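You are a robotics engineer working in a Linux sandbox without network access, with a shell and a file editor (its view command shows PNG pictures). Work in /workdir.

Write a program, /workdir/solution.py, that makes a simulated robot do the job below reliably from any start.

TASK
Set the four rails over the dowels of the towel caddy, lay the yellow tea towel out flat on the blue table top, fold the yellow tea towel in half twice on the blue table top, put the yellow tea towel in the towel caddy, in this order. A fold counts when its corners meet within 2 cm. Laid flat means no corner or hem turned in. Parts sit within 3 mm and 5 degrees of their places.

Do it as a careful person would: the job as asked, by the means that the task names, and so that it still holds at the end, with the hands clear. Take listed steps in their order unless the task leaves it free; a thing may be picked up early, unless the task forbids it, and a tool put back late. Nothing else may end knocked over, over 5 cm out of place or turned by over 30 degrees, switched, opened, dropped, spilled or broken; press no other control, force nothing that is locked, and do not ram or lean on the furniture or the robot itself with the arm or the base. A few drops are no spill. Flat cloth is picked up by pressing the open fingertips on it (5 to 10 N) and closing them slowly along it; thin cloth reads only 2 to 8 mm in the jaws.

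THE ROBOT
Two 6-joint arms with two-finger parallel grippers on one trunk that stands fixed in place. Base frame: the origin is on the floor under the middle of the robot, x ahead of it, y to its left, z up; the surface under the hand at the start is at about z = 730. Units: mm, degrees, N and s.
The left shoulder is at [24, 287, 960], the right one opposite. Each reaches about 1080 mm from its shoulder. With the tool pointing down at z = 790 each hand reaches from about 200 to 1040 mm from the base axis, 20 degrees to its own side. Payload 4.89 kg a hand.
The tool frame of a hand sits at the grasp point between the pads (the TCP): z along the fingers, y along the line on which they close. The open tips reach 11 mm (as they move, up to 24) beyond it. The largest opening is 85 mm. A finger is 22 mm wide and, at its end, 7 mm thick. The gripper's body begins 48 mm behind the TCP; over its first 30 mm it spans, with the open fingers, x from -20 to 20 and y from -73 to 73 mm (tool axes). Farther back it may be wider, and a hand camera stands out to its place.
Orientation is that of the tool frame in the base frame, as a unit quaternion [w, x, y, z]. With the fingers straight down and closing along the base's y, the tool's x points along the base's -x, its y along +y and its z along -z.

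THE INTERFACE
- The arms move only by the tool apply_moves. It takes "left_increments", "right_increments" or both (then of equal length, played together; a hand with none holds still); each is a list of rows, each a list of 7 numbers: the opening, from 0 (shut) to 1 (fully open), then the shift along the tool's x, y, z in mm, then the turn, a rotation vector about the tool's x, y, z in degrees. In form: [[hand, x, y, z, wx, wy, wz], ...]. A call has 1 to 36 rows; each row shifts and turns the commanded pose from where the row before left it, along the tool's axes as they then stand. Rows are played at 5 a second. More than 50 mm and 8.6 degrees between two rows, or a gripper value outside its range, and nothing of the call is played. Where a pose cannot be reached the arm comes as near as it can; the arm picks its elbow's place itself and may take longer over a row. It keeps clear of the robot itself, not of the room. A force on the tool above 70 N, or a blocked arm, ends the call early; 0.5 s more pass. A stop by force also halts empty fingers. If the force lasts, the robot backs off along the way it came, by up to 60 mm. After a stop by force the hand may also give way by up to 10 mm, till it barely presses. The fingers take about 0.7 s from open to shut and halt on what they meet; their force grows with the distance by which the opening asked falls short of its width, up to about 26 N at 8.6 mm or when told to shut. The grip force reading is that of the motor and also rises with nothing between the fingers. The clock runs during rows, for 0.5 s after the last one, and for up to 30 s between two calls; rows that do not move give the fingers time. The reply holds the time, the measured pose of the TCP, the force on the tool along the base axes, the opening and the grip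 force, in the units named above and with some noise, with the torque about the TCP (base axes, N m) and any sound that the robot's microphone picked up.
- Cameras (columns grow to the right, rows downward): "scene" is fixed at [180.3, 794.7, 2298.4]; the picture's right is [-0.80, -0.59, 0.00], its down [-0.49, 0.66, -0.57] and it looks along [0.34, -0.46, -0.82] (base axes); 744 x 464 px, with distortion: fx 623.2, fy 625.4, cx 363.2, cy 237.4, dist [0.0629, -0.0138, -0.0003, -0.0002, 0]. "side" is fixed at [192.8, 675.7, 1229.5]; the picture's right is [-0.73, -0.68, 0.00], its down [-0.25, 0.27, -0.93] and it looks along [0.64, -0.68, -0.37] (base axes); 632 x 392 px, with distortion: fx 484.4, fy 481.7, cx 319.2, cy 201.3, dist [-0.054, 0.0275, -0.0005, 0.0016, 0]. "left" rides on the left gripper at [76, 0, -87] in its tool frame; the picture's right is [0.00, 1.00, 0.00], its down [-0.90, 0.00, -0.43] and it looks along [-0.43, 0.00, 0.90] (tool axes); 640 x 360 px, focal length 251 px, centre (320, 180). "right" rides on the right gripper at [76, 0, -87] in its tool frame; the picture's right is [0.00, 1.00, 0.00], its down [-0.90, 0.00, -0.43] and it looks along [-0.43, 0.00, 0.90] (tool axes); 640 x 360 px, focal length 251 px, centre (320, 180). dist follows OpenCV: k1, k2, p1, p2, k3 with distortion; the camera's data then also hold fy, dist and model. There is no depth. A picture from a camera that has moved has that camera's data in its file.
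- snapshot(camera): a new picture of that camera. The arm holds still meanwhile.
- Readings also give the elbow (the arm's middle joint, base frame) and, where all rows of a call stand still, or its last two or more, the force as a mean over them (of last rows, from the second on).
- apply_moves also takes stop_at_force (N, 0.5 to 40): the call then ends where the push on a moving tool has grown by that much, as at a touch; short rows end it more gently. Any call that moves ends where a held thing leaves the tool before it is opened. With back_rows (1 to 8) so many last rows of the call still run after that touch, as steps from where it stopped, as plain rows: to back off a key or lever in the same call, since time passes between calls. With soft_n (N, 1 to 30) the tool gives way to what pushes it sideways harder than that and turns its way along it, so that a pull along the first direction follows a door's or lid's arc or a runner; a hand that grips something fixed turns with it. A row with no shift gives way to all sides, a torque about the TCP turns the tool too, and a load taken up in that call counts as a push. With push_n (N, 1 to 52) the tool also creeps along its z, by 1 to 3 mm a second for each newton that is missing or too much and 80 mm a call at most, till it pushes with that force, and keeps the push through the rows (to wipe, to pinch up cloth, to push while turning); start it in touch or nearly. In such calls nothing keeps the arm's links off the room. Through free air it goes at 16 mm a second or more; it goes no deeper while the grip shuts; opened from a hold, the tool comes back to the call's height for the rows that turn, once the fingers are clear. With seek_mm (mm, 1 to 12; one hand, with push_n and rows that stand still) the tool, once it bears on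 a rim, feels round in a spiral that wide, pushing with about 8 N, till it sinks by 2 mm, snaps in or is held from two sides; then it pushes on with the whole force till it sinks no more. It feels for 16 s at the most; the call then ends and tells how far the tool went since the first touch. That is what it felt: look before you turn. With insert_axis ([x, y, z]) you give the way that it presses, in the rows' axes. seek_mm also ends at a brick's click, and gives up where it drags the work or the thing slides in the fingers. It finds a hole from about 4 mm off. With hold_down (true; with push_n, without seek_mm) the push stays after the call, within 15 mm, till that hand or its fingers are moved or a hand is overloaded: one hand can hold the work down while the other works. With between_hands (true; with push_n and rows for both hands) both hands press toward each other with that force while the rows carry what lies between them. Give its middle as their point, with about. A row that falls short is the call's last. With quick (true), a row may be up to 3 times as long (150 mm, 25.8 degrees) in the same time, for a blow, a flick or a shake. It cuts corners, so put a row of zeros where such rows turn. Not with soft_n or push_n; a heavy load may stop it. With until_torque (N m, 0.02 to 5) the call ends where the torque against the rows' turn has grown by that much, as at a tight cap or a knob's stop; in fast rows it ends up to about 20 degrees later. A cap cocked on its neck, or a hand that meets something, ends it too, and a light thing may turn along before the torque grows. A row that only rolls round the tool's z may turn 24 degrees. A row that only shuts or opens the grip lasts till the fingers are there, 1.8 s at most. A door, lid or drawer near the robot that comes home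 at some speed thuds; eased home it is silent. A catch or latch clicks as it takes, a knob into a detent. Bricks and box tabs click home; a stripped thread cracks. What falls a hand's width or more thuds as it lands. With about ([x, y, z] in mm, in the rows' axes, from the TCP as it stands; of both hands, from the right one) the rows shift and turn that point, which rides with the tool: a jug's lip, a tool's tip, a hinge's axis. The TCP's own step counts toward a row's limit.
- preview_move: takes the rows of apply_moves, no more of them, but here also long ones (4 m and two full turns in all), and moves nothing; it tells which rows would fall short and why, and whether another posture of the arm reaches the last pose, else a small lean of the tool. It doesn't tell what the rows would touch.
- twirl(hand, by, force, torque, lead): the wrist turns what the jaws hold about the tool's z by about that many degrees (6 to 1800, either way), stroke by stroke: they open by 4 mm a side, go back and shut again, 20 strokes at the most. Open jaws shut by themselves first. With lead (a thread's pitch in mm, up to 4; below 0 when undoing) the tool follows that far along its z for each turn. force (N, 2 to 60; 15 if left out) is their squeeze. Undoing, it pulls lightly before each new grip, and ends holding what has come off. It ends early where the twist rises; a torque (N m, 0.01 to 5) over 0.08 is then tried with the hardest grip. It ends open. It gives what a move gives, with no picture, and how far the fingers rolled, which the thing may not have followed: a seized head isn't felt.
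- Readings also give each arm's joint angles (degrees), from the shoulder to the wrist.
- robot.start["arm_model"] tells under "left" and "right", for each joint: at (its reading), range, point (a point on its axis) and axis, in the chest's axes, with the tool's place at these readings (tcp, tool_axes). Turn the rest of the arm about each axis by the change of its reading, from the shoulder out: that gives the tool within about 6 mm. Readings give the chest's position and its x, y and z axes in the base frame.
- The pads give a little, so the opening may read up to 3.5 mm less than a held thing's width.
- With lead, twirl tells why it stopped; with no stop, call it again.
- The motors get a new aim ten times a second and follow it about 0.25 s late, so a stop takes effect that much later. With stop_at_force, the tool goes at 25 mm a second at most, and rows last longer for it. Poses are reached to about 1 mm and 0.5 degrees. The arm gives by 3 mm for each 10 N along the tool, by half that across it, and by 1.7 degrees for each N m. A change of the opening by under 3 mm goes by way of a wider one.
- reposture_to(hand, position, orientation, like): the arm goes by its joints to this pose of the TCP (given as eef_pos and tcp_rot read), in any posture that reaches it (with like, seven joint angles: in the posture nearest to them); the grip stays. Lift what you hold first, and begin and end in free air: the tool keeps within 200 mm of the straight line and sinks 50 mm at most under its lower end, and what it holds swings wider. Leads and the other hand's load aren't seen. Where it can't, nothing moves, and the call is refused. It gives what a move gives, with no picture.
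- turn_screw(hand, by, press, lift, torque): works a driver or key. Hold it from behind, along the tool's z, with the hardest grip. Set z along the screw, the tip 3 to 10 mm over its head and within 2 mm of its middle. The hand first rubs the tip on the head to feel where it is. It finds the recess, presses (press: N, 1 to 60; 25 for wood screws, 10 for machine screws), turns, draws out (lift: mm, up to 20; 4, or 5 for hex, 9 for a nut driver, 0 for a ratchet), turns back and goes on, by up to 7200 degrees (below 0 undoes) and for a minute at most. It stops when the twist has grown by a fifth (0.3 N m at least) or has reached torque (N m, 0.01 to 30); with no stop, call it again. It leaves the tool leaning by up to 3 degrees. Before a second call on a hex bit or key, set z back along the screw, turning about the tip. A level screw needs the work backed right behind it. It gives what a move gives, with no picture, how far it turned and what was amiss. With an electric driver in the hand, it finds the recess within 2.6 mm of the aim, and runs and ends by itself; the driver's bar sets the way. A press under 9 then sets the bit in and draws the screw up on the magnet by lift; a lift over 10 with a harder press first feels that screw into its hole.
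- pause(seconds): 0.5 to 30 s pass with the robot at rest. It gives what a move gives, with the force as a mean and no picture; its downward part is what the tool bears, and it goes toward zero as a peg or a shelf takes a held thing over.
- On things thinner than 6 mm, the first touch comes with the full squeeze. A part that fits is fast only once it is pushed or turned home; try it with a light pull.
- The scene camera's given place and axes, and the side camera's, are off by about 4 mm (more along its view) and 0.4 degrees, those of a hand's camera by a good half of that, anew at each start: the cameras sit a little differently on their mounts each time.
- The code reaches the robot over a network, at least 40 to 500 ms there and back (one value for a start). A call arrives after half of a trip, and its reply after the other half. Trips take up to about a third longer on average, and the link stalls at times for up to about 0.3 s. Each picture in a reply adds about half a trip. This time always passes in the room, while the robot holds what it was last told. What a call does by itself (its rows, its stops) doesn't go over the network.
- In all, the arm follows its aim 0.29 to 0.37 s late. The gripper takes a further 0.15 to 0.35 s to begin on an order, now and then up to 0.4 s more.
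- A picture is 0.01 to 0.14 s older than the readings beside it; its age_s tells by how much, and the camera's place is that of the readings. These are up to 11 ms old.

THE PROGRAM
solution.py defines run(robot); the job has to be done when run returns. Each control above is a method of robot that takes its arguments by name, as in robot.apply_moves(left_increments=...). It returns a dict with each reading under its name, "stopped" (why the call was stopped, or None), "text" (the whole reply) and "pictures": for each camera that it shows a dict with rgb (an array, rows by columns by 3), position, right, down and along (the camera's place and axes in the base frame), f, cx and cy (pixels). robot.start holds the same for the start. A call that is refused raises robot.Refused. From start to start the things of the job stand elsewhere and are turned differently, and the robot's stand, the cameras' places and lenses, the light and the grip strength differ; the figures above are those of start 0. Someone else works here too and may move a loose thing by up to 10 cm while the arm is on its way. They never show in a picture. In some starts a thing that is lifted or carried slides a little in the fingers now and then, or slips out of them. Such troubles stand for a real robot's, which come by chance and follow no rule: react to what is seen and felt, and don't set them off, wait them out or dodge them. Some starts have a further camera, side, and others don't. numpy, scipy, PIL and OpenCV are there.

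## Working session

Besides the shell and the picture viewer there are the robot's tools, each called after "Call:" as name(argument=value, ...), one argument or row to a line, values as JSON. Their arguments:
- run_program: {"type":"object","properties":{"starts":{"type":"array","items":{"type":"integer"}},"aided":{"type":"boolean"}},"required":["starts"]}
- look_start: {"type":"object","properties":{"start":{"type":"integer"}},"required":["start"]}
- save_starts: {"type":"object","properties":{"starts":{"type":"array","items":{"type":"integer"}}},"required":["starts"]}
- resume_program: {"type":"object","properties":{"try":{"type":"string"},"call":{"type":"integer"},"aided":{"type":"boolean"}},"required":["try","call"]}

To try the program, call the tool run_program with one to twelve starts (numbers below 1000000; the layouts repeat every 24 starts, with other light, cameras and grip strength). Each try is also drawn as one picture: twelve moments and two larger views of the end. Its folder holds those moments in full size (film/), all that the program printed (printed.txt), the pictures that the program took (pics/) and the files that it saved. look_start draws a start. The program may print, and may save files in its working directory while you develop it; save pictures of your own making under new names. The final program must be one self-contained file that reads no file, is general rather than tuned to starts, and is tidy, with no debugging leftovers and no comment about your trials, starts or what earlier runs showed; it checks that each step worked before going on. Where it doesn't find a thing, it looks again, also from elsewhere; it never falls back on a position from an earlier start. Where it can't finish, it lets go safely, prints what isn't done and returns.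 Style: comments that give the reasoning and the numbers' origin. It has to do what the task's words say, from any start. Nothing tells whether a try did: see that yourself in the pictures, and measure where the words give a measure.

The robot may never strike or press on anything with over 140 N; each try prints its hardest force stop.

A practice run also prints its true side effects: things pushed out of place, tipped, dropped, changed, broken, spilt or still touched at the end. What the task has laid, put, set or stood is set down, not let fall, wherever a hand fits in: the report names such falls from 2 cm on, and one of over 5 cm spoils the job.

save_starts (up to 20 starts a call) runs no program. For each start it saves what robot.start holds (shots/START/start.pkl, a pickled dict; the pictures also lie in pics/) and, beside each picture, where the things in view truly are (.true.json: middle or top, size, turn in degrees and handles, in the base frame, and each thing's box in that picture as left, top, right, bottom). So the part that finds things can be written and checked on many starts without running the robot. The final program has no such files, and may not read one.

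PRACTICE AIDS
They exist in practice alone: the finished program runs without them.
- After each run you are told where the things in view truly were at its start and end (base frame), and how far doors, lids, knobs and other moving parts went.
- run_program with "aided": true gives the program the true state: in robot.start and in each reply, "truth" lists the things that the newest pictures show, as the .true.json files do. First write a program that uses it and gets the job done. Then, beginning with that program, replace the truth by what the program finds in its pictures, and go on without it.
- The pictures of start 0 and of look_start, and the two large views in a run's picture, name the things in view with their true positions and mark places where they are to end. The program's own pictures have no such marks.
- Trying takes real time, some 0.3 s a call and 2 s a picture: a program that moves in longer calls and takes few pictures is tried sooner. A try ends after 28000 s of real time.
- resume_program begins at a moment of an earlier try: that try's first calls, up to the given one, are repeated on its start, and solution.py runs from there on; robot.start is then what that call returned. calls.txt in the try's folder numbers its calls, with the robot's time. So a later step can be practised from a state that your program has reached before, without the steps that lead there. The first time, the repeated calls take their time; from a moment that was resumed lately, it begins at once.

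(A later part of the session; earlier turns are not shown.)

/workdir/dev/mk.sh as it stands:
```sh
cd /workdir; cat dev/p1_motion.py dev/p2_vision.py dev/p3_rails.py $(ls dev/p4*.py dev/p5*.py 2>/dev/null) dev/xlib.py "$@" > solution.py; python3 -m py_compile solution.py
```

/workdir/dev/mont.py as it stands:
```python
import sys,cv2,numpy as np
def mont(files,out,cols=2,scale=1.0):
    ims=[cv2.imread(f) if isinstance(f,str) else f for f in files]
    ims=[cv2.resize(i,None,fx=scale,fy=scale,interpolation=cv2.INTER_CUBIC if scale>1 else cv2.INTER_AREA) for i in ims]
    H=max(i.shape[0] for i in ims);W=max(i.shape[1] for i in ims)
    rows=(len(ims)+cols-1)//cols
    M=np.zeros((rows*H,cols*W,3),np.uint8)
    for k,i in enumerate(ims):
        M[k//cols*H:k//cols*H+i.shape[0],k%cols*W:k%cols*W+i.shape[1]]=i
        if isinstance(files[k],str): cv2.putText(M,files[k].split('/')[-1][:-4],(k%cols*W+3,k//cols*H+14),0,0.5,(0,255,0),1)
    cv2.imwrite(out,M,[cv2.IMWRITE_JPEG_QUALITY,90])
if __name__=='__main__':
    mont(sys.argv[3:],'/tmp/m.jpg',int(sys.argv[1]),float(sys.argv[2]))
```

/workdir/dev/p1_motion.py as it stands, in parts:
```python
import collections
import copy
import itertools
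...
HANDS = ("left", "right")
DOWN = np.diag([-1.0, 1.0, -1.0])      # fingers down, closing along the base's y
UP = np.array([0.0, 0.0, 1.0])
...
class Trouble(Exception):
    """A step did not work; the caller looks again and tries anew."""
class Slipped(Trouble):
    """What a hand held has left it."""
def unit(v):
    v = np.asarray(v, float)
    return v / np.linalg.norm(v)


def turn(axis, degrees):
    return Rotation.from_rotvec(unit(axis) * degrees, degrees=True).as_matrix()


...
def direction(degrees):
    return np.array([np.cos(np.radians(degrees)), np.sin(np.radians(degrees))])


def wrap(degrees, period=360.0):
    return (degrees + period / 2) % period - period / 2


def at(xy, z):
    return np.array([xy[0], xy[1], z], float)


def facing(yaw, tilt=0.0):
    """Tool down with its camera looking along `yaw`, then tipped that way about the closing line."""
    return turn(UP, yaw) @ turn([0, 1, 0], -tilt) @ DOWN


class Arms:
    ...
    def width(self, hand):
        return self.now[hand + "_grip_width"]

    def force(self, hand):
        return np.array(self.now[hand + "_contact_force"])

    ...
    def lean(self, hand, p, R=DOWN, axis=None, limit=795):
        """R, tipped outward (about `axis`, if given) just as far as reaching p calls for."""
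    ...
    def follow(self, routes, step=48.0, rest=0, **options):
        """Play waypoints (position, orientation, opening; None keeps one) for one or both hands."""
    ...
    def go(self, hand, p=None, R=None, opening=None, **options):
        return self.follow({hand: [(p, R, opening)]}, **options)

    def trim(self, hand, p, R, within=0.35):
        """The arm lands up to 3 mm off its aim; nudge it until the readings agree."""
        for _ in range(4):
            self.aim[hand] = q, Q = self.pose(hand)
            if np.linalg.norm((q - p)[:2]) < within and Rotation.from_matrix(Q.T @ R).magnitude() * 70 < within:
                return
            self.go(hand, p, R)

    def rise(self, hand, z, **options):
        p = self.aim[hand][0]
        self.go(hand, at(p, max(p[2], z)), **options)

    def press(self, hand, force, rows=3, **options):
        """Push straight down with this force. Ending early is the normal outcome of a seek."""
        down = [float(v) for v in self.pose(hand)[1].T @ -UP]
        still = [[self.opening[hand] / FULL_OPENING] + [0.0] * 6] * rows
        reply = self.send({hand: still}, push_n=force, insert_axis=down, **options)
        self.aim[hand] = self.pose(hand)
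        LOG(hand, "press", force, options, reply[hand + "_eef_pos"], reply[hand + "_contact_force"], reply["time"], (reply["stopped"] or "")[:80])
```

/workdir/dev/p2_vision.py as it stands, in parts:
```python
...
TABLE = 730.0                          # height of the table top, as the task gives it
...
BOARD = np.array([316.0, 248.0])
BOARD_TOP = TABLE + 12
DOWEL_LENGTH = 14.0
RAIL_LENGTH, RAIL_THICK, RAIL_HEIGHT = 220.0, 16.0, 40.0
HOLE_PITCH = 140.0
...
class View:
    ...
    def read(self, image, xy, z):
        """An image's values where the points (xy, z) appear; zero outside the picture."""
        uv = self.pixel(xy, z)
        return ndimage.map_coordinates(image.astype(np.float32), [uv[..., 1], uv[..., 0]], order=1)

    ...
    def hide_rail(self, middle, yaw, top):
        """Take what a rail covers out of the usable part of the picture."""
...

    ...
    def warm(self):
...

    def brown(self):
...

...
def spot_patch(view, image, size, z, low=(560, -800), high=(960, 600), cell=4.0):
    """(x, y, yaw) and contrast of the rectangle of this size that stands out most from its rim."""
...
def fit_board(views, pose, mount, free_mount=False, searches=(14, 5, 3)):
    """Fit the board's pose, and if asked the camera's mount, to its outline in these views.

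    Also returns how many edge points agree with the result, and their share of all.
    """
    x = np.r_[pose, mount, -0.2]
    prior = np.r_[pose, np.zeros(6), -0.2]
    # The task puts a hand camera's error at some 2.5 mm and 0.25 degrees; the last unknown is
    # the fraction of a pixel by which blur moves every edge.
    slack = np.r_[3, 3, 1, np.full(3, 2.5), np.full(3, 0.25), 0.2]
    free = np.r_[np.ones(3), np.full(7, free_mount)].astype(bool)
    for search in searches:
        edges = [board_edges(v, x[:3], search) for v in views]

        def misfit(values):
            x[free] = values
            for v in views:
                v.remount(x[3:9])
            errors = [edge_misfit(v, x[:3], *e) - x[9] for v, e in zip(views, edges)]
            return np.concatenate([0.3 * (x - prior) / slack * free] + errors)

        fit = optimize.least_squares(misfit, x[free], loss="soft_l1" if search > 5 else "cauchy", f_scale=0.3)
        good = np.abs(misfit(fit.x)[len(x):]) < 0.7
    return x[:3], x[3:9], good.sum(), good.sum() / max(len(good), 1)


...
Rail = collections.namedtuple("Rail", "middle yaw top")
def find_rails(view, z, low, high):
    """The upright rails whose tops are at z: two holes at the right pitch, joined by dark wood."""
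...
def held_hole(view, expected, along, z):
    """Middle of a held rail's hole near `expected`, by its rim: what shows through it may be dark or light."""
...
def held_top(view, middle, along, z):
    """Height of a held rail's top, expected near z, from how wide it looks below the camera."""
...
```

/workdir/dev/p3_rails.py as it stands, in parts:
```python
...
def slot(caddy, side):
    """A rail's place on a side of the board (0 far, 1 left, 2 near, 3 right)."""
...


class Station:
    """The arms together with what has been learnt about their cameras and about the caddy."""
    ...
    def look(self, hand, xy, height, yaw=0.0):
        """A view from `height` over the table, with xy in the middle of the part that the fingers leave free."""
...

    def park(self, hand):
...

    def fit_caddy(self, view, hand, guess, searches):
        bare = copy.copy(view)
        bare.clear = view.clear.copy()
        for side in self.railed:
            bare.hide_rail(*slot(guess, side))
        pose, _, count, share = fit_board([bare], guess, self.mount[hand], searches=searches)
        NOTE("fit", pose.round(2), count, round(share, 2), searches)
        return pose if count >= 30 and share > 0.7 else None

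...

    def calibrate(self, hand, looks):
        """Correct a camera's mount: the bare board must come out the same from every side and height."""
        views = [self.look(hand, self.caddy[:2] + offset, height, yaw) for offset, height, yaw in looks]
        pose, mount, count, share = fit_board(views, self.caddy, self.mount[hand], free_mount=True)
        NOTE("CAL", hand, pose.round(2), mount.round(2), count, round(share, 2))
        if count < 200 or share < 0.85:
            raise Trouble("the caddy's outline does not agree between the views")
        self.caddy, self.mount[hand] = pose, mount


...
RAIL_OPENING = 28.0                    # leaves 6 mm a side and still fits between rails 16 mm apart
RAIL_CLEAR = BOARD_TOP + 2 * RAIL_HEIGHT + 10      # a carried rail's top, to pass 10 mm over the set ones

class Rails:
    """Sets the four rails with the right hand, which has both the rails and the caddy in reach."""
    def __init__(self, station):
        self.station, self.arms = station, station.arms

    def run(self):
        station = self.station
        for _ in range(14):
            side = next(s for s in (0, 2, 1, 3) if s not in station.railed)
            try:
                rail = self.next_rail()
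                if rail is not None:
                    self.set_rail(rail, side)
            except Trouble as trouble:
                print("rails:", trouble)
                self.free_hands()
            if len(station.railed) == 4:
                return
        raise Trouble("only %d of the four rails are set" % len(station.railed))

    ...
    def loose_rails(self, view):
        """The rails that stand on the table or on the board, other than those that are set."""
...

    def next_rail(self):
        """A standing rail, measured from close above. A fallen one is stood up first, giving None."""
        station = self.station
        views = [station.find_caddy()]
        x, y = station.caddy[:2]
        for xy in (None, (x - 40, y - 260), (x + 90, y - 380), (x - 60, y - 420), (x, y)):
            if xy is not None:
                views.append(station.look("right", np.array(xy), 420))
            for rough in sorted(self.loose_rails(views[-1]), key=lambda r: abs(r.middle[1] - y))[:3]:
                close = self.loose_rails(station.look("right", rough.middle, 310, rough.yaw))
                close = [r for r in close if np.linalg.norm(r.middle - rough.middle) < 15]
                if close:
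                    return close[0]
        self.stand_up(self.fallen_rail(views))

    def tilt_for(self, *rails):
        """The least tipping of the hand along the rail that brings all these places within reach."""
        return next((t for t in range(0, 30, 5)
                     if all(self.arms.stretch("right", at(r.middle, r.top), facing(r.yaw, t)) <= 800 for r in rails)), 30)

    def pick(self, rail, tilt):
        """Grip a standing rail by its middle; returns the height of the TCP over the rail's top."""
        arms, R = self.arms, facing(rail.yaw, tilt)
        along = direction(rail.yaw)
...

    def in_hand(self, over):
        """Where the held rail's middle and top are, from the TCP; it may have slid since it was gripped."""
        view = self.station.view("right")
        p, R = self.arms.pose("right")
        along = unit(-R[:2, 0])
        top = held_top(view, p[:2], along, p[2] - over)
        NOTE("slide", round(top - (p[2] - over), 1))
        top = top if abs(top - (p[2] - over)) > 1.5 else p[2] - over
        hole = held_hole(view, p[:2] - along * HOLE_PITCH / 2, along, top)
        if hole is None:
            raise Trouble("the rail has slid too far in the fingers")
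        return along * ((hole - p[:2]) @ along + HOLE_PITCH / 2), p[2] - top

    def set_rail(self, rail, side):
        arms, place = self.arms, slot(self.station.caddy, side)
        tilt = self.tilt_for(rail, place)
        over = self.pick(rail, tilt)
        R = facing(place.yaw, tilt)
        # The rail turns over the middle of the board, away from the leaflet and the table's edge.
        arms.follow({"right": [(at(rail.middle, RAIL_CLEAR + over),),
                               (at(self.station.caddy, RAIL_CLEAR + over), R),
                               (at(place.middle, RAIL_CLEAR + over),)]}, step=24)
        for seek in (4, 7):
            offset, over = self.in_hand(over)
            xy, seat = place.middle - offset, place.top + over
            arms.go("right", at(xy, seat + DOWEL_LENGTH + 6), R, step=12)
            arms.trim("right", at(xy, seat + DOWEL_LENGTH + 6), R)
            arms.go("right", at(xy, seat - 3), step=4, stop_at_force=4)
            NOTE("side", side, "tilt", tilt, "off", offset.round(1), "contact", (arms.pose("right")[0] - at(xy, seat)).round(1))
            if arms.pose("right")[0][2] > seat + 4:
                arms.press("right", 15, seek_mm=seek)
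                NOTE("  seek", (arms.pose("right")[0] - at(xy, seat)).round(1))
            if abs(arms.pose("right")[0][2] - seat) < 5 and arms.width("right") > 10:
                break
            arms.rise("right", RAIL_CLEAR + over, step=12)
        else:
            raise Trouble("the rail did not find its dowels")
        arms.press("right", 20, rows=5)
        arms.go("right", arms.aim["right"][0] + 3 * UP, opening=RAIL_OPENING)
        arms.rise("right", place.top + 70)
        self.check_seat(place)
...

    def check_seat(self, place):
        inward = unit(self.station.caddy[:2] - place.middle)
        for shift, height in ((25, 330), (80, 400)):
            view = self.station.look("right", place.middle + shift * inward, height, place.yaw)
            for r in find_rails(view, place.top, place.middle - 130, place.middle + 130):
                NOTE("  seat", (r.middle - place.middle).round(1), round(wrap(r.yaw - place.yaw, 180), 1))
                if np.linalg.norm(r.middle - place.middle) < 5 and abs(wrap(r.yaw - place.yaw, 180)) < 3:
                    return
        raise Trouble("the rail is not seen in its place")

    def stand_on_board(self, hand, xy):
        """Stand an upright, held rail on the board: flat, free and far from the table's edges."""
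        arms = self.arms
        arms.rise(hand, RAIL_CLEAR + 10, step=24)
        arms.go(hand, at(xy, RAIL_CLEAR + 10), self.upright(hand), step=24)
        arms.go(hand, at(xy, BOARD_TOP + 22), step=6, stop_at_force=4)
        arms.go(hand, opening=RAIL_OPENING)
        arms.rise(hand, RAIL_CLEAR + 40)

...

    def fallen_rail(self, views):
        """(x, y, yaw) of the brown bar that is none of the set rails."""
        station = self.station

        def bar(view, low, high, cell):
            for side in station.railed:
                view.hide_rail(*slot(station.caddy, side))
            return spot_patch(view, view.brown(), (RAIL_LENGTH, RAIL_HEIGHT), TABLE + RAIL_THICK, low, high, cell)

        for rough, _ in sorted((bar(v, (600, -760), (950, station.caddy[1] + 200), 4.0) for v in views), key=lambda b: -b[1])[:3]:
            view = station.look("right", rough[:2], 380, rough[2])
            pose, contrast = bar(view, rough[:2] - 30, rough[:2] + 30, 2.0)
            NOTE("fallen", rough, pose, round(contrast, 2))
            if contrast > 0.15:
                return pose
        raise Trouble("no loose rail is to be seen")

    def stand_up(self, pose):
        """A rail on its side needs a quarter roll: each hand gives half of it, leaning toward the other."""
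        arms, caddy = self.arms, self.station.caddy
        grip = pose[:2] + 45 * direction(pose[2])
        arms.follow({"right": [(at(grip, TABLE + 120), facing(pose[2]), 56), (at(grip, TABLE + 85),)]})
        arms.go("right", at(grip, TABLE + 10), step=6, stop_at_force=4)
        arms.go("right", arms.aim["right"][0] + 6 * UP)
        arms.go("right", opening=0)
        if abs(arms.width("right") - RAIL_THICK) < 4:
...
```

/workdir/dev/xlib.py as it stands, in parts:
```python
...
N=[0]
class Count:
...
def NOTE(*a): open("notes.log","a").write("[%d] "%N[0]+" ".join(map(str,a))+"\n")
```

```bash
cd /workdir; for s in 0 11; do echo == $s; cut -c1-130 runs/017_start$s/notes.log | head -50; done; for s in 3 5; do echo == $s; grep -v -E "spot|fit" runs/017_start$s/notes.log | head -24 | cut -c1-130; done
```

```text
== 0
[4] spot [ 784. -128.    0.] 0.98
[4] fit [ 784.95 -126.76   -0.2 ] 275 0.57 (14, 5, 3)
[6] spot [ 788. -124.    0.] 0.91
[6] fit [ 782.99 -124.87   -0.16] 298 1.0 (14, 5, 3)
[18] CAL right [ 785.74 -124.3    -0.33] [ 2.06  2.55 -3.42  0.03  0.06  0.22] 2388 1.0
[20] spot [ 788. -124.    0.] 0.96
[20] fit [ 785.53 -124.08   -0.31] 480 1.0 (3,)
[29] slide 9.3
== 11
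[4] spot [ 788. -224.    0.] 0.99
[4] fit [ 786.85 -223.7     0.03] 475 0.99 (14, 5, 3)
[16] CAL right [ 784.49 -224.56   -0.21] [-1.35 -1.09 -3.73  0.07  0.04  0.24] 2399 1.0
[18] spot [ 784. -224.    0.] 0.96
[18] fit [ 784.25 -224.56   -0.2 ] 480 1.0 (3,)
[28] slide -1.6
[34] side 0 tilt 0 off [0.  1.1] contact [-0.4  0.2 -1.5]
[39]   seat [-1.6  0.1] -0.3
[41] spot [ 784. -224.    0.] 0.73
[41] fit [ 783.8  -224.43   -0.21] 379 1.0 (3,)
[50] slide -1.1
[56] side 2 tilt 0 off [0.  0.1] contact [ 0.4 -0.3 12.4]
[57]   seek [-0.1 -0.5 -1. ]
[62]   seat [-0.8 -0.6] 0.3
[64] spot [ 812. -228.    0.] 0.69
[64] fit [ 812.01 -226.42   -0.59] 241 0.99 (14, 5, 3)
[73] slide -1.1
[78] side 1 tilt 0 off [-0.4  0. ] contact [-0.2 -0.3 13.9]
[79]   seek [-0.5 -0.6 13.4]
[81] slide 0.5
[87] side 1 tilt 0 off [ 0.5 -0. ] contact [-0.1  0.6 13.8]
[88]   seek [-1.6 -5.5 12.8]
[100] spot [ 784. -228.    0.] 0.98
[100] fit [ 784.01 -225.73   -0.56] 261 1.0 (14, 5, 3)
[108] slide -1.1
[114] side 1 tilt 0 off [-1.4  0. ] contact [-1.2 -0.1 13.2]
[115]   seek [ 0.8 -0.3  0. ]
[120]   seat [ 0.6 -0.5] -0.1
[122] spot [ 784. -224.    0.] 0.74
[122] fit [ 783.08 -225.99   -0.84] 161 1.0 (3,)
[133] slide -0.5
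[138] side 3 tilt 0 off [ 0. -0.] contact [-0.   0.  12.7]
[139]   seek [-0.1  0.2 -1.3]
[144]   seat [-0.9  1.1] -0.1
== 3
[16] CAL right [784.92 -24.95  -0.04] [-0.84  1.46  1.38  0.21  0.16  0.01] 2294 1.0
[26] slide 2.2
[31] side 0 tilt 30 off [0.  0.5] contact [0.6 0.  2.1]
[36]   seat [-1.   0.5] -0.6
[49] slide -0.5
[55] side 2 tilt 0 off [0.  0.5] contact [-0.6  0.6 -0.1]
[60]   seat [-0.6 -0.4] 0.4
[72] slide -1.0
[78] side 1 tilt 0 off [0. 0.] contact [ 0.2  0.1 13.9]
[79]   seek [-0.6 -0.  11.8]
[81] slide 2.0
[87] side 1 tilt 0 off [ 0.6 -0. ] contact [ 0.7  0.9 14. ]
[88]   seek [ 0.3 -5.9 11.8]
[108] slide -1.1
[114] side 1 tilt 0 off [-0.1 -0. ] contact [-0.3  0.5 13.7]
[115]   seek [-0.1  0.8 12. ]
[117] slide 1.5
[123] side 1 tilt 0 off [-0.1 -0. ] contact [-0.1 -0.8 13.5]
[124]   seek [-6.  -0.  11.4]
[147] slide -1.1
[153] side 1 tilt 0 off [ 0.5 -0. ] contact [-0.   0.2 14. ]
[154]   seek [-0.3  0.3 12.2]
[156] slide 1.0
[162] side 1 tilt 0 off [ 0.9 -0. ] contact [-0.4 -0.1 12.3]
== 5
[20] CAL right [785.71 -25.33   0.01] [-1.25 -0.28  4.06 -0.04 -0.15  0.05] 2283 1.0
[31] slide -0.5
[37] side 0 tilt 30 off [0.  0.3] contact [-0.1  0.5  0.3]
[42]   seat [-0.5  0. ] -0.3
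[55] slide -1.0
[61] side 2 tilt 0 off [-0.   0.6] contact [-0.2 -1.3  0.2]
[66]   seat [ 0.5 -1.4] 0.3
[97] slide -0.0
[103] side 1 tilt 5 off [0. 0.] contact [-0.1  0.7 14.1]
[104]   seek [-0.2  2.  11.5]
[106] slide 1.7
[112] side 1 tilt 5 off [-0.2 -0. ] contact [ 1.5 -0.3 13.1]
[113]   seek [-4.6  1.2 10.3]
[135] slide -1.0
[141] side 1 tilt 5 off [-0.2  0. ] contact [ 0.5  0.4 13.7]
[142]   seek [ 0.6  1.6 11. ]
[144] slide 1.9
[150] side 1 tilt 5 off [-0.2  0. ] contact [-0.3 -0.6 12.9]
[151]   seek [-0.5 -7.  10.3]
[174] slide -0.5
[177] side 1 tilt 5 off [ 1.6 -0. ] contact [ 1.2  0.7 13.9]
[178]   seek [-1.   6.1  8.3]
[180] slide -2.8
[185] side 1 tilt 5 off [-0.7  0. ] contact [-0.1 -0.1  6.3]
```

```bash
cd /workdir && tail -7 runs/017_start0/moves.log | cut -c1-150; grep -B3 -m1 -A3 -n "" /dev/null; echo; awk 'NR>=33 && NR<=44' runs/017_start14/moves.log | cut -c1-150; grep -E "spot|fit" runs/017_start3/notes.log | head -12; echo; grep -n -B3 "left the tool" runs/017_start1/moves.log | cut -c1-150; python3 dev/mont.py 3 0.8 $(ls runs/017_start0/pics/*.png | tail -2) runs/017_start0/film/11* runs/017_start3/pics/062_right.png runs/017_start3/pics/072_right.png runs/017_start11/pics/064_right.png
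```

```text
right [ 729.7 -273.3  953. ] [731.5, -270.6, 953.4] [-0.4, -0.2, -0.8] 85.1 44.5 
right [ 716.7 -273.2  802. ] [714.8, -272.6, 802.3] [-0.5, -0.8, 0.7] 29.2 47.8 
right [ 716.7 -273.2  802. ] [717.3, -272.8, 802.1] [-0.2, -0.3, 0.1] 29.2 49.1 
right [ 716.7 -273.2  769.8] [718.5, -273.9, 768.6] [-0.9, -0.8, -0.5] 29.2 52.0 
right [ 716.7 -273.2  769.8] [718.5, -274.0, 768.7] [-0.2, -0.1, 0.5] 16.0 53.6 
right [ 935.7 -125.2  830.7] [937.4, -126.3, 832.1] [-0.3, -0.3, 0.7] 0.0 58.9 
left [ 560.  430. 1060.] [559.9, 429.8, 1062.8] [0.0, 1.2, -0.1] 85.5 60.6 stopped in row 1 (right hand): the held thing left the tool; the commanded 

left [ 560.  430. 1060.] [559.6, 429.6, 1062.8] [-0.3, -0.3, -0.4] 85.1 77.8 
right [ 798.  -75. 1093.] [800.2, -75.0, 1093.1] [-0.1, 0.0, 0.2] 85.0 80.9 
right [933.6 -88.6 953. ] [934.6, -89.3, 952.4] [0.4, 0.6, -0.1] 85.0 86.0 
right [933.1 -75.1 814. ] [933.4, -85.8, 918.8] [0.0, -0.5, 0.1] 28.1 88.2 
left [ 560.  430. 1060.] [559.6, 429.6, 1062.8] [-0.3, -0.1, -0.2] 85.1 89.2 
right [933.4 -85.8 918.8] [933.5, -85.8, 918.8] [-0.2, -0.3, -0.3] 28.1 90.1 
left [ 560.  430. 1060.] [559.6, 429.6, 1062.8] [0.1, -0.2, 1.0] 85.1 91.0 
left [ 560.  430. 1060.] [559.6, 429.6, 1062.8] [-1.7, 0.2, 0.8] 85.1 92.0 
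right [ 798.  -75. 1093.] [795.0, -74.4, 1096.0] [-0.4, -0.8, -0.3] 85.0 95.1 
right [934.  -88.5 953. ] [933.1, -89.5, 953.4] [-0.3, 0.2, -1.2] 85.0 100.0 
right [933.3 -75.1 814. ] [930.9, -86.1, 921.0] [0.8, 0.3, 0.4] 28.6 102.2 
left [ 560.  430. 1060.] [559.6, 429.6, 1062.8] [-0.5, -0.4, 0.1] 85.1 103.1 
[4] spot [784. -24.   0.] 0.97
[4] fit [784.03 -24.94  -0.04] 479 1.0 (14, 5, 3)
[18] spot [788. -24.   0.] 0.98
[18] fit [784.76 -24.85  -0.02] 372 1.0 (3,)
[38] spot [808. -24.   0.] 0.72
[38] fit [808.   -24.98   0.03] 252 1.0 (14, 5, 3)
[62] spot [812. -24.   0.] 0.93
[62] fit [808.   -24.84   0.01] 229 1.0 (3,)
[100] spot [812. -24.   0.] 0.92
[100] fit [808.   -24.94  -0.  ] 232 1.0 (3,)
[136] spot [812. -24.   0.] 0.92
[136] fit [808.   -24.83   0.  ] 231 1.0 (3,)

12-right [ 797.7 -192.8  802. ] [796.9, -192.4, 802.2] [-0.7, 1.0, -0.3] 28.1 37.9 
13-right [ 797.7 -192.8  773.5] [798.0, -191.8, 774.0] [0.3, 0.0, 0.4] 28.1 40.3 
14-right [ 797.7 -192.8  773.5] [798.0, -191.9, 773.7] [-0.8, -0.2, 1.5] 15.6 41.9 
15:right [935.  -25.1 835.7] [797.1, -161.0, 836.2] [0.3, 0.4, 0.5] 0.0 44.0 stopped in row 7 (right hand): the held thing left the tool; the commande
--
333-right [779.3 -22.4 814. ] [779.4, -21.9, 814.0] [-0.3, -0.4, -0.2] 27.8 874.7 
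334-right [779.3 -22.4 778. ] [779.4, -22.0, 778.4] [0.4, 0.3, 0.5] 27.8 877.3 
335-right [779.3 -22.4 778. ] [779.4, -22.0, 778.3] [-1.8, 0.6, 2.7] 15.9 878.7 
336:right [805.6  91.4 828.3] [806.8, 10.8, 828.2] [-0.1, 0.3, 0.8] 0.0 881.1 stopped in row 9 (right hand): the held thing left the tool; the command[ WARN:0@0.044] global loadsave.cpp:275 findDecoder imread_('runs/017_start3/pics/062_right.png'): can't open/read file: check file path/integrity
[ WARN:0@0.044] global loadsave.cpp:275 findDecoder imread_('runs/017_start3/pics/072_right.png'): can't open/read file: check file path/integrity
[ WARN:0@0.044] global loadsave.cpp:275 findDecoder imread_('runs/017_start11/pics/064_right.png'): can't open/read file: check file path/integrity
Traceback (most recent call last):
  File "/workdir/dev/mont.py", line 13, in <module>
    mont(sys.argv[3:],'/tmp/m.jpg',int(sys.argv[1]),float(sys.argv[2]))
    ~~~~^^^^^^^^^^^^^^^^^^^^^^^^^^^^^^^^^^^^^^^^^^^^^^^^^^^^^^^^^^^^^^^
  File "/workdir/dev/mont.py", line 4, in mont
    ims=[cv2.resize(i,None,fx=scale,fy=scale,interpolation=cv2.INTER_CUBIC if scale>1 else cv2.INTER_AREA) for i in ims]
         ~~~~~~~~~~^^^^^^^^^^^^^^^^^^^^^^^^^^^^^^^^^^^^^^^^^^^^^^^^^^^^^^^^^^^^^^^^^^^^^^^^^^^^^^^^^^^^^^^
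cv2.error: OpenCV(4.12.0) /io/opencv/modules/imgproc/src/resize.cpp:4208: error: (-215:Assertion failed) !ssize.empty() in function 'resize'
```

View /tmp/m.jpg

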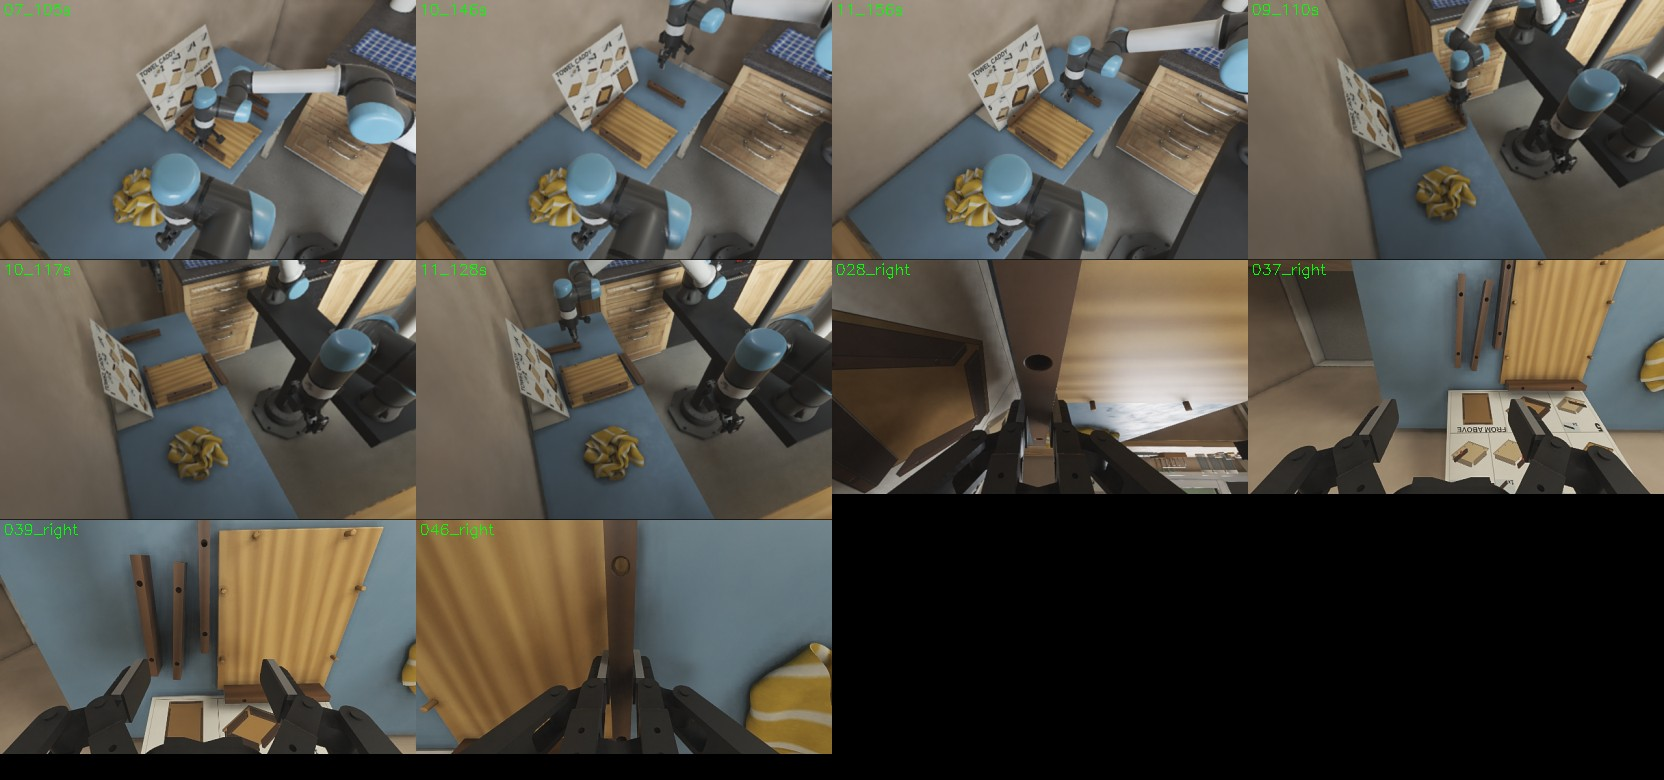

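```bash
cd /workdir && python3 - <<'E'
s=open('dev/p2_vision.py').read()
s=s.replace('''    Also returns how many edge points agree with the result, and their share of all.
''','''    Also returns how many edge points agree with the result on each side, and their share of all.
''')
s=s.replace('''    return x[:3], x[3:9], good.sum(), good.sum() / max(len(good), 1)''','''    sides = np.concatenate([e[1] for e in edges])
    return x[:3], x[3:9], np.bincount(sides[good], minlength=4), good.sum() / max(len(good), 1)''')
open('dev/p2_vision.py','w').write(s)

s=open('dev/p3_rails.py').read()
a=s.index('    def fit_caddy'); b=s.index('    def calibrate')
s=s[:a]+'''    def caddy_in(self, view, hand):
        """The caddy's pose in this view, or None. Set rails hide the edges, so their holes stand in."""
        guess, contrast = spot_patch(view, view.warm(), BOARD, BOARD_TOP)
        NOTE("spot", guess, round(contrast, 2))
        if contrast < 0.4:
            return None
        bare = copy.copy(view)
        bare.clear = view.clear.copy()
        if self.railed:
            rails = find_rails(view, BOARD_TOP + RAIL_HEIGHT, guess[:2] - 220, guess[:2] + 220)
            found = [(side, r) for side in self.railed for r in rails
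                     if np.linalg.norm(r.middle - slot(guess, side).middle) < 45
                     and abs(wrap(r.yaw - slot(guess, side).yaw, 180)) < 6]
            if len(found) < min(len(self.railed), 2):
                return None
            guess[2] += np.median([wrap(r.yaw - slot(guess, side).yaw, 180) for side, r in found])
            guess[:2] += np.median([r.middle - slot(guess, side).middle for side, r in found], axis=0)
            for side in self.railed:
                bare.hide_rail(*slot(guess, side))
        pose, _, support, share = fit_board([bare], guess, self.mount[hand], searches=(4, 3) if self.railed else (14, 5, 3))
        NOTE("fit", guess.round(1), pose.round(2), support, round(share, 2))
        if len(self.railed) == 4:
            return guess
        both_ways = self.railed or min(support[::2].sum(), support[1::2].sum()) >= 20
        return pose if both_ways and support.sum() >= 30 and share > 0.55 else None

    def find_caddy(self, hand="right"):
        """Check that the caddy is where it was; if it is not, search the table for it."""
        known = [] if self.caddy is None else [(self.caddy[:2], 500), (self.caddy[:2] + [40, -30], 430)]
        for xy, height in known + [((790, -150), 520), ((790, 50), 580), ((830, -350), 580)]:
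            view = self.look(hand, np.array(xy), height)
            pose = self.caddy_in(view, hand)
            if pose is not None:
                # One picture is less exact than the calibration, so only a clear shift counts.
                if self.caddy is None or np.abs((pose - self.caddy) * [1, 1, 2.5]).max() > 1.5:
                    self.caddy = pose
                return view
        raise Trouble("the towel caddy is not to be seen")

'''+s[b:]
s=s.replace('''        pose, mount, count, share = fit_board(views, self.caddy, self.mount[hand], free_mount=True)
        NOTE("CAL", hand, pose.round(2), mount.round(2), count, round(share, 2))
        if count < 200 or share < 0.85:''','''        pose, mount, support, share = fit_board(views, self.caddy, self.mount[hand], free_mount=True)
        NOTE("CAL", hand, pose.round(2), mount.round(2), support, round(share, 2))
        if support.min() < 50 or share < 0.85:''')
s=s.replace('for _ in range(14):','for _ in range(TRIES):').replace('RAIL_CLEAR = BOARD_TOP + 2 * RAIL_HEIGHT + 10      # a carried rail\'s top, to pass 10 mm over the set ones','RAIL_CLEAR = BOARD_TOP + 2 * RAIL_HEIGHT + 8       # a carried rail\'s top, to pass 8 mm over the set ones\nTRIES=8')
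s=s.replace('''                print("rails:", trouble)''','''                print("rails:", str(trouble)[:90], N[0])''')
a=s.index('    def in_hand'); b=s.index('    def check_seat')
s=s[:a]+'''    def in_hand(self, over):
        """Where the held rail's middle and top are, from the TCP; it may have slid since it was gripped."""
        view = self.station.view("right")
        if self.arms.width("right") < RAIL_THICK / 2:
            raise Slipped("the rail has left the fingers")
        p, R = self.arms.pose("right")
        along = unit(-R[:2, 0])
        top = held_top(view, p[:2], along, p[2] - over)
        NOTE("slide", round(top - (p[2] - over), 1))
        top = top if abs(top - (p[2] - over)) > 2 else p[2] - over
        hole = held_hole(view, p[:2] - along * HOLE_PITCH / 2, along, top)
        if hole is None:
            raise Trouble("the rail has slid too far in the fingers")
        return along * ((hole - p[:2]) @ along + HOLE_PITCH / 2), p[2] - top

    def set_rail(self, rail, side):
        arms, caddy = self.arms, self.station.caddy
        place = slot(caddy, side)
        tilt = self.tilt_for(rail, place)
        over = self.pick(rail, tilt)
        R = facing(place.yaw, tilt)
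        # The rail turns over the middle of the board and comes to its dowels low and from inside,
        # away from the leaflet and from the table's edge.
        inside = place.middle + 45 * unit(caddy[:2] - place.middle)
        way = [rail.middle, caddy[:2], inside] if side % 2 == 0 else [rail.middle, inside]
        arms.follow({"right": [(at(xy, RAIL_CLEAR + over), R if k else None) for k, xy in enumerate(way)]}, step=24)
        for seek in (4, 7):
            offset, over = self.in_hand(over)
            xy, seat = place.middle - offset, place.top + over
            hover = seat + DOWEL_LENGTH + 6
            arms.follow({"right": [(at(inside, hover),), (at(xy, hover),)]}, step=16)
            arms.trim("right", at(xy, hover), R)
            arms.go("right", at(xy, seat - 3), step=4, stop_at_force=4)
            NOTE("side", side, "tilt", tilt, "off", offset.round(1), "contact", (arms.pose("right")[0] - at(xy, seat)).round(1))
            if arms.pose("right")[0][2] > seat + 4:
                arms.press("right", 15, seek_mm=seek)
                NOTE("  seek", (arms.pose("right")[0] - at(xy, seat)).round(1))
            if abs(arms.pose("right")[0][2] - seat) < 6:
                break
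            arms.follow({"right": [(at(arms.aim["right"][0], hover),), (at(inside, hover), R)]}, step=12)
        else:
            raise Trouble("the rail did not find its dowels")
        arms.press("right", 20, rows=5)
        arms.go("right", arms.aim["right"][0] + 3 * UP, opening=RAIL_OPENING)
        arms.rise("right", place.top + 70)
        self.check_seat(place)
        self.station.railed.add(side)

'''+s[b:]
a=s.index('    def stand_on_board'); b=s.index('    def fallen_rail')
s=s[:a]+'''    def put_on_board(self, hand, xy, opening):
        """Put a held rail down on the board, which is flat, free and far from the table's edges."""
        arms, caddy = self.arms, self.station.caddy
        tilt = np.degrees(np.arcsin(-arms.aim[hand][1][2, 0]))
        arms.rise(hand, RAIL_CLEAR + 5, step=24)
        arms.go(hand, at(xy, RAIL_CLEAR + 5), facing(caddy[2], tilt), step=24)
        arms.go(hand, at(xy, BOARD_TOP + 10), step=6, stop_at_force=4)
        arms.go(hand, arms.aim[hand][0] + UP, opening=opening)
        arms.rise(hand, RAIL_CLEAR + 40)

    def free_hands(self):
        """After trouble: set down what is still held, and get clear."""
        arms = self.arms
        for hand in HANDS:
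            with contextlib.suppress(Trouble):
                if arms.opening[hand] == 0 and arms.width(hand) > RAIL_THICK / 2:
                    spot = self.station.caddy[:2] + [-10, 45 if hand == "left" else 0]
                    self.put_on_board(hand, spot, arms.width(hand) + 12)
            arms.get_clear(hand, RAIL_CLEAR + 60)
        self.station.park("left")

'''+s[b:]
s=s.replace('''            if contrast > 0.15:
                return pose''','''            if contrast > 0.12:
                return pose''')
a=s.index('    def stand_up')
s=s[:a]+'''    def pick_lying(self, pose, shift, tilt=0):
        """Grip a fallen rail across its width, `shift` from its middle."""
        arms = self.arms
        grip, R = pose[:2] + shift * direction(pose[2]), facing(pose[2], tilt)
        arms.follow({"right": [(at(grip, TABLE + 130), R, 60), (at(grip, TABLE + 85),)]})
        arms.go("right", at(grip, TABLE + 10), step=6, stop_at_force=4)
        arms.go("right", arms.aim["right"][0] + 5 * UP)
        arms.go("right", opening=0)
        NOTE("lying", arms.pose("right")[0], arms.width("right"))
        if not RAIL_THICK - 3 < arms.width("right") < RAIL_HEIGHT + 6:
            arms.go("right", opening=60)
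            raise Trouble("the fallen rail was not caught")

    def stand_up(self, pose):
        """Bring a fallen rail to the middle of the board, where it lies flat, and roll it upright there."""
        arms, caddy = self.arms, self.station.caddy
        if np.abs((pose - caddy) * [1, 1, 2]).max() > 45:
            if pose[1] > -400 and pose[2] < -45:
                pose = pose + [0, 0, 180]          # across the table, the hand can only tip away from its shoulder
            self.pick_lying(pose, next(self.shifts), self.tilt_for(Rail(pose[:2], pose[2], TABLE + 30)))
            return self.put_on_board("right", caddy[:2], arms.width("right") + 14)
        self.pick_lying(pose, 45)
        if arms.width("right") < RAIL_HEIGHT - 5:
            return self.put_on_board("right", caddy[:2] + [45, 0], RAIL_OPENING)
        # Each hand gives half of the quarter roll by leaning toward the other. The rail's middle lies
        # 17 mm beyond the giving TCP; the taking hand grips 4 mm below the face that is to be the top.
        middle = at(caddy[:2] + [-15, 45], RAIL_CLEAR)
        ahead = np.array([1.0, 0.0, 0.0])
        giving, taking = turn(ahead, 45) @ DOWN, turn(ahead, -45) @ DOWN
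        give = middle + 45 * ahead - 17 * giving[:, 2]
        take = middle - 40 * ahead - 16 * taking[:, 2]
        arms.follow({"left": [(take - 200 * taking[:, 2], taking, 40)]})
        arms.rise("right", RAIL_CLEAR, step=24)
        arms.follow({"right": [(give, giving)]}, step=24)
        arms.go("left", take - 45 * taking[:, 2])
        arms.go("left", take, step=8, stop_at_force=6)
        arms.go("left", opening=0)
        NOTE("handover", arms.width("left"), arms.force("left"), arms.pose("left")[0] - take, arms.pose("right")[0] - give)
        if abs(arms.width("left") - RAIL_THICK) > 4:
            arms.follow({"left": [(None, None, 40), (take - 200 * taking[:, 2],)]})
            raise Trouble("the left hand missed the rail")
        arms.go("right", opening=60)
        arms.go("right", give - 200 * giving[:, 2])
        self.put_on_board("left", middle[:2] - 40 * ahead[:2], RAIL_OPENING)
        self.station.park("left")
'''
s=s.replace('''        self.station, self.arms = station, station.arms

    def run''','''        self.station, self.arms = station, station.arms
        self.shifts = itertools.cycle((0, -35, 35))        # a fallen rail is tried at another spot each time

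    def run''')
open('dev/p3_rails.py','w').write(s)

s=open('dev/p1_motion.py').read()
s=s.replace('import copy','import contextlib\nimport copy')
s=s.replace('''    def press(''','''    def get_clear(self, hand, z):
        """Open and rise after trouble, whatever else is reported on the way."""
        for _ in range(3):
            with contextlib.suppress(Trouble):
                if self.opening[hand] < 25:
                    self.go(hand, opening=self.width(hand) + 25)
                p, R = self.aim[hand]
                if p[2] < z:
                    self.go(hand, at(p, z), self.lean(hand, at(p, z), R, limit=805))
                return

    def press(''')
open('dev/p1_motion.py','w').write(s)
E
cat >> dev/xlib.py <<'E'
def run(robot):
    import traceback
    try: main(Count(robot))
    except Exception as e:
        open("trace.log","w").write(traceback.format_exc()); print("CRASH",repr(e)[:150],N[0])
E
cat > dev/ex15.py <<'E'
def main(robot):
    st=Station(robot); a=st.arms; H='right'
    a.get_clear(H,900)
    st.park('left'); st.find_caddy()
    st.calibrate(H,[((0,0),450,0),((0,0),370,-90),((-70,0),230,0),((0,0),370,90),((0,0),420,160),((0,-150),400,0)])
    r=Rails(st)
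    for k in range(2):
        r.stand_up(r.fallen_rail([st.look(H,st.caddy[:2]+[50,0],380)]) if k else np.array([917,-127,91.]))
    print(r.loose_rails(st.find_caddy()))
E
sed -i 's/st.calibrate(H,.*/st.mount[H]=np.array([2.06,2.55,-3.42,.03,.06,.22]); st.caddy=np.array([785.7,-124.3,-.3])/; s/st.park(.left.); st.find_caddy()/st.park("left"); st.look(H,np.array([785,-300]),450)/' dev/ex15.py
sed -i 's/ if k else np.array(\[917,-127,91.\])//' dev/ex15.py
sh dev/mk.sh dev/ex15.py
```

```text
(no output)
```

Call:
resume_program(
  try="runs/017_start0",
  call=30,
)

```text
start 0: the program ran to its end; ended at 93 s after 16 calls; force stops 0; side effects: none; picture: runs/018_start0/film.png
truly, at the start (base frame, mm): caddy rail middle [716.0, -274.0, 750.0], turned -1.0 degrees; caddy rail middle [779.0, -322.0, 750.0], turned -6.0 degrees; caddy rail middle [769.0, -376.0, 750.0], turned -2.0 degrees; caddy rail middle [830.0, -499.0, 750.0], turned -11.0 degrees; yellow tea towel middle [858.0, 268.0, 754.0], its own corners [[905.0, 352.0, 733.0], [953.0, 243.0, 733.0], [889.0, 237.0, 793.0], [831.0, 342.0, 754.0]], 21% lying open; blue table top top [860.0, 10.0, 730.0], turned -90.0 degrees; towel caddy top [785.0, -125.0, 742.0], turned -90.0 degrees; towel caddy middle [785.0, -125.0, 743.0], turned -90.0 degrees
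truly, at the end (base frame, mm): caddy rail middle [917.0, -127.0, 758.0], turned 91.0 degrees; caddy rail middle [779.0, -322.0, 750.0], turned -6.0 degrees; caddy rail middle [769.0, -376.0, 750.0], turned -2.0 degrees; caddy rail middle [826.0, -463.0, 750.0], turned -8.0 degrees; yellow tea towel middle [858.0, 268.0, 754.0], its own corners [[905.0, 352.0, 733.0], [953.0, 243.0, 733.0], [889.0, 237.0, 793.0], [831.0, 342.0, 754.0]], 21% lying open; blue table top top [860.0, 10.0, 730.0], turned -90.0 degrees; towel caddy top [785.0, -125.0, 742.0], turned -90.0 degrees; towel caddy middle [785.0, -125.0, 743.0], turned -90.0 degrees; caddy leaflet middle [1049.0, -196.0, 870.0], turned -89.0 degrees
CRASH Slipped('stopped in row 8 (right hand): the held thing left the tool; the commanded pose is now the measured one') 16
```

```bash
cd /workdir; cat runs/018_start0/notes.log; cut -c1-130 runs/018_start0/moves.log | tail -7; python3 dev/mont.py 3 0.8 $(ls runs/018_start0/pics/*.png | tail -3)
```

```text
[10] fallen [ 828. -496.   -9.] [ 838. -504.   -9.] 0.17
[14] lying [ 837.3 -504.8  754.4] 15.9
right [ 828. -496. 1023.] [827.5, -497.4, 1021.6] [0.3, -0.6, -0.1] 85.1 76.9 
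right [ 838. -504.  815.] [837.9, -504.3, 814.4] [-0.7, 0.9, 0.4] 60.1 81.4 
right [ 838. -504.  740.] [837.3, -504.7, 748.8] [0.3, 0.6, 0.1] 60.1 85.4 stopped in row 13 (right hand): the force on the tool c
right [ 837.3 -504.7  753.8] [837.3, -504.9, 753.7] [-0.2, -0.2, 0.5] 60.1 86.6 
right [ 837.3 -504.7  753.8] [837.3, -504.8, 754.4] [-0.1, -0.1, 2.0] 15.9 88.8 
right [ 837.3 -504.7  835. ] [837.3, -503.6, 835.1] [-0.6, 0.5, -1.1] 15.9 90.7 
right [ 785.7 -124.3  835. ] [820.3, -363.5, 833.7] [-0.7, 0.0, -0.1] 0.0 93.2 stopped in row 8 (right hand): the held thing left 
```

View /tmp/m.jpg

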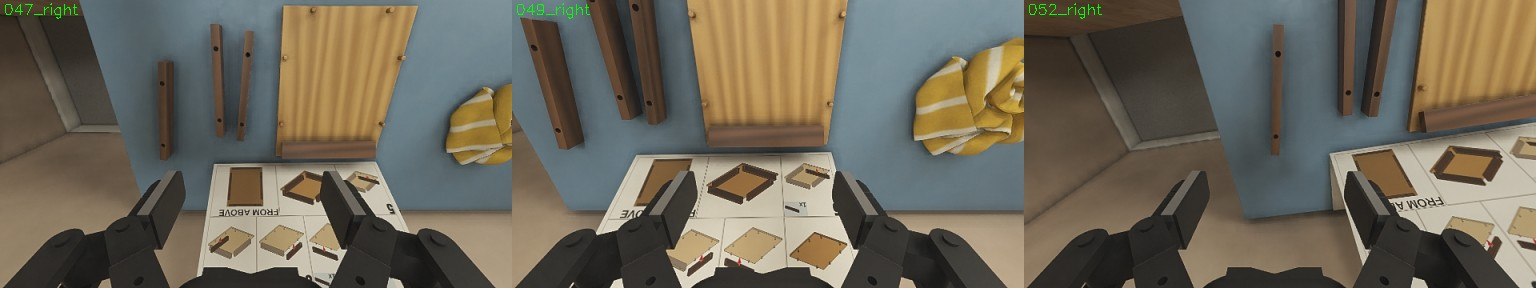

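```bash
cd /workdir && python3 - <<'E'
s=open('dev/p3_rails.py').read()
a=s.index('    def next_rail'); b=s.index('    def tilt_for')
s=s[:a]+'''    def next_rail(self):
        """A standing rail, measured from close above. A fallen one is stood up first, giving None."""
        station = self.station
        wanted = 4 - len(station.railed)
        views, standing = [], []
        for offset in (None, (-30, -280), (90, -380), (-60, -420), (50, -30)):
            views.append(station.find_caddy() if offset is None else station.look("right", station.caddy[:2] + offset, 420))
            standing += [r for r in self.loose_rails(views[-1]) if all(np.linalg.norm(r.middle - s.middle) > 15 for s in standing)]
            if len(standing) >= wanted:
                break
        else:
            fallen = self.fallen_rail(views, standing + [slot(station.caddy, s) for s in station.railed])
            if fallen is not None:
                return self.stand_up(fallen)
        NOTE("standing", len(standing), "views", len(views))
        # Nearest first, so that no rail is carried over another.
        for rough in sorted(standing, key=lambda r: abs(r.middle[1] - station.caddy[1])):
            for rail in self.loose_rails(station.look("right", rough.middle, 310, rough.yaw)):
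                if np.linalg.norm(rail.middle - rough.middle) < 15:
                    return rail
        raise Trouble("no loose rail is to be seen")

'''+s[b:]
a=s.index('    def fallen_rail'); b=s.index('    def pick_lying')
s=s[:a]+'''    def fallen_rail(self, views, upright):
        """(x, y, yaw) of the brown bar that is none of the upright rails, or None."""
        def bar(view, low, high, cell):
            for rail in upright:
                view.hide_rail(*rail)
            return spot_patch(view, view.brown(), (RAIL_LENGTH, RAIL_HEIGHT), TABLE + RAIL_THICK + 6, low, high, cell)

        bars = [bar(view, (600, -760), (950, self.station.caddy[1] + 200), 4.0) for view in views]
        NOTE("bars", [(b[0], round(b[1], 2)) for b in bars])
        for rough, _ in sorted(bars, key=lambda b: -b[1])[:3]:
            view = self.station.look("right", rough[:2], 380, rough[2])
            pose, contrast = bar(view, rough[:2] - 30, rough[:2] + 30, 2.0)
            NOTE("fallen", rough, pose, round(contrast, 2))
            if contrast > 0.12:
                return pose
        return None

'''+s[b:]
open('dev/p3_rails.py','w').write(s)
E
cat > dev/ex15.py <<'E'
def main(robot):
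    st=Station(robot); a=st.arms; H='right'
    a.get_clear(H,900)
    st.park("left"); st.look(H,np.array([785,-300]),450)
    st.mount[H]=np.array([2.06,2.55,-3.42,.03,.06,.22]); st.caddy=np.array([785.7,-124.3,-.3])
    global TRIES; TRIES=3
    Rails(st).run()
E
sh dev/mk.sh dev/ex15.py
```

```text
(no output)
```

Call:
resume_program(
  try="runs/017_start0",
  call=30,
)

```text
start 0: the program ran to its end; ended at 215 s after 73 calls; force stops 0; side effects: none; picture: runs/019_start0/film.png
truly, at the start (base frame, mm): caddy rail middle [716.0, -274.0, 750.0], turned -1.0 degrees; caddy rail middle [779.0, -322.0, 750.0], turned -6.0 degrees; caddy rail middle [769.0, -376.0, 750.0], turned -2.0 degrees; caddy rail middle [830.0, -499.0, 750.0], turned -11.0 degrees; yellow tea towel middle [858.0, 268.0, 754.0], its own corners [[905.0, 352.0, 733.0], [953.0, 243.0, 733.0], [889.0, 237.0, 793.0], [831.0, 342.0, 754.0]], 21% lying open; blue table top top [860.0, 10.0, 730.0], turned -90.0 degrees; towel caddy top [785.0, -125.0, 742.0], turned -90.0 degrees; towel caddy middle [785.0, -125.0, 743.0], turned -90.0 degrees
truly, at the end (base frame, mm): caddy rail middle [913.0, -123.0, 758.0], turned 87.0 degrees; caddy rail middle [779.0, -322.0, 750.0], turned -6.0 degrees; caddy rail middle [769.0, -376.0, 750.0], turned -2.0 degrees; caddy rail middle [830.0, -499.0, 750.0], turned -11.0 degrees; yellow tea towel middle [858.0, 268.0, 754.0], its own corners [[905.0, 352.0, 733.0], [953.0, 243.0, 733.0], [889.0, 237.0, 793.0], [831.0, 342.0, 754.0]], 21% lying open; blue table top top [860.0, 10.0, 730.0], turned -90.0 degrees; towel caddy top [785.0, -125.0, 742.0], turned -90.0 degrees; caddy leaflet middle [1049.0, -196.0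, 870.0], turned -89.0 degrees; towel caddy middle [785.0, -125.0, 743.0], turned -90.0 degrees
rails: the fallen rail was not caught 25
rails: the fallen rail was not caught 47
rails: stopped in row 3 (right hand): the held thing left the tool; the commanded pose is now the 69
CRASH Trouble('only 0 of the four rails are set') 73
```

```bash
cd /workdir; d=$(ls -d runs/* | tail -1); cut -c1-250 $d/notes.log; grep -v "force on the tool c" $d/moves.log | grep stopped | cut -c1-200
```

```text
[8] spot [ 788. -124.    0.] 0.93
[8] fit [ 788. -124.    0.] [ 785.28 -124.28   -0.3 ] [  5 137 103 137] 0.91
[16] bars [(array([ 660., -624.,    0.]), np.float32(0.18)), (array([ 764., -348.,   -3.]), np.float32(0.15)), (array([ 920., -104.,   87.]), np.float32(0.14)), (array([ 704., -644.,    0.]), np.float32(0.12)), (array([ 748., -348.,    0.]), np.float
[18] fallen [ 660. -624.    0.] [ 690. -648.    0.] 0.11
[20] fallen [ 764. -348.   -3.] [ 766.  -348.    -4.5] 0.15
[24] lying [ 766.1 -347.9  793.8] 0.1
[30] spot [ 788. -124.    0.] 0.93
[30] fit [ 788. -124.    0.] [ 785.38 -124.23   -0.29] [  5 137 103 136] 0.91
[38] bars [(array([ 656., -624.,    0.]), np.float32(0.18)), (array([ 764., -348.,   -3.]), np.float32(0.15)), (array([ 804., -640.,    0.]), np.float32(0.14)), (array([ 704., -644.,    0.]), np.float32(0.12)), (array([ 916., -124.,  -90.]), np.float
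[40] fallen [ 656. -624.    0.] [ 686. -648.    0.] 0.11
[42] fallen [ 764. -348.   -3.] [ 766.  -348.    -4.5] 0.15
[46] lying [ 730.2 -345.4  793.5] 0.0
[52] spot [ 788. -124.    0.] 0.93
[52] fit [ 788. -124.    0.] [ 785.39 -124.16   -0.32] [  5 137 103 137] 0.94
[60] bars [(array([ 664., -624.,    0.]), np.float32(0.18)), (array([ 764., -348.,    0.]), np.float32(0.14)), (array([ 920., -104.,   87.]), np.float32(0.14)), (array([ 704., -644.,    0.]), np.float32(0.12)), (array([ 916., -112.,   87.]), np.float
[62] fallen [ 664. -624.    0.] [ 694. -648.    0.] 0.11
[64] fallen [ 920. -104.   87.] [ 920.  -112.    88.5] 0.17
[68] lying [921.  -76.3 766.4] 42.1
right [920.4 -76.8 835. ] [918.9, -75.7, 834.3] [0.9, 1.0, 0.3] 0.1 208.9 stopped in row 3 (right hand): the held thing left the tool; the commanded pose 
```

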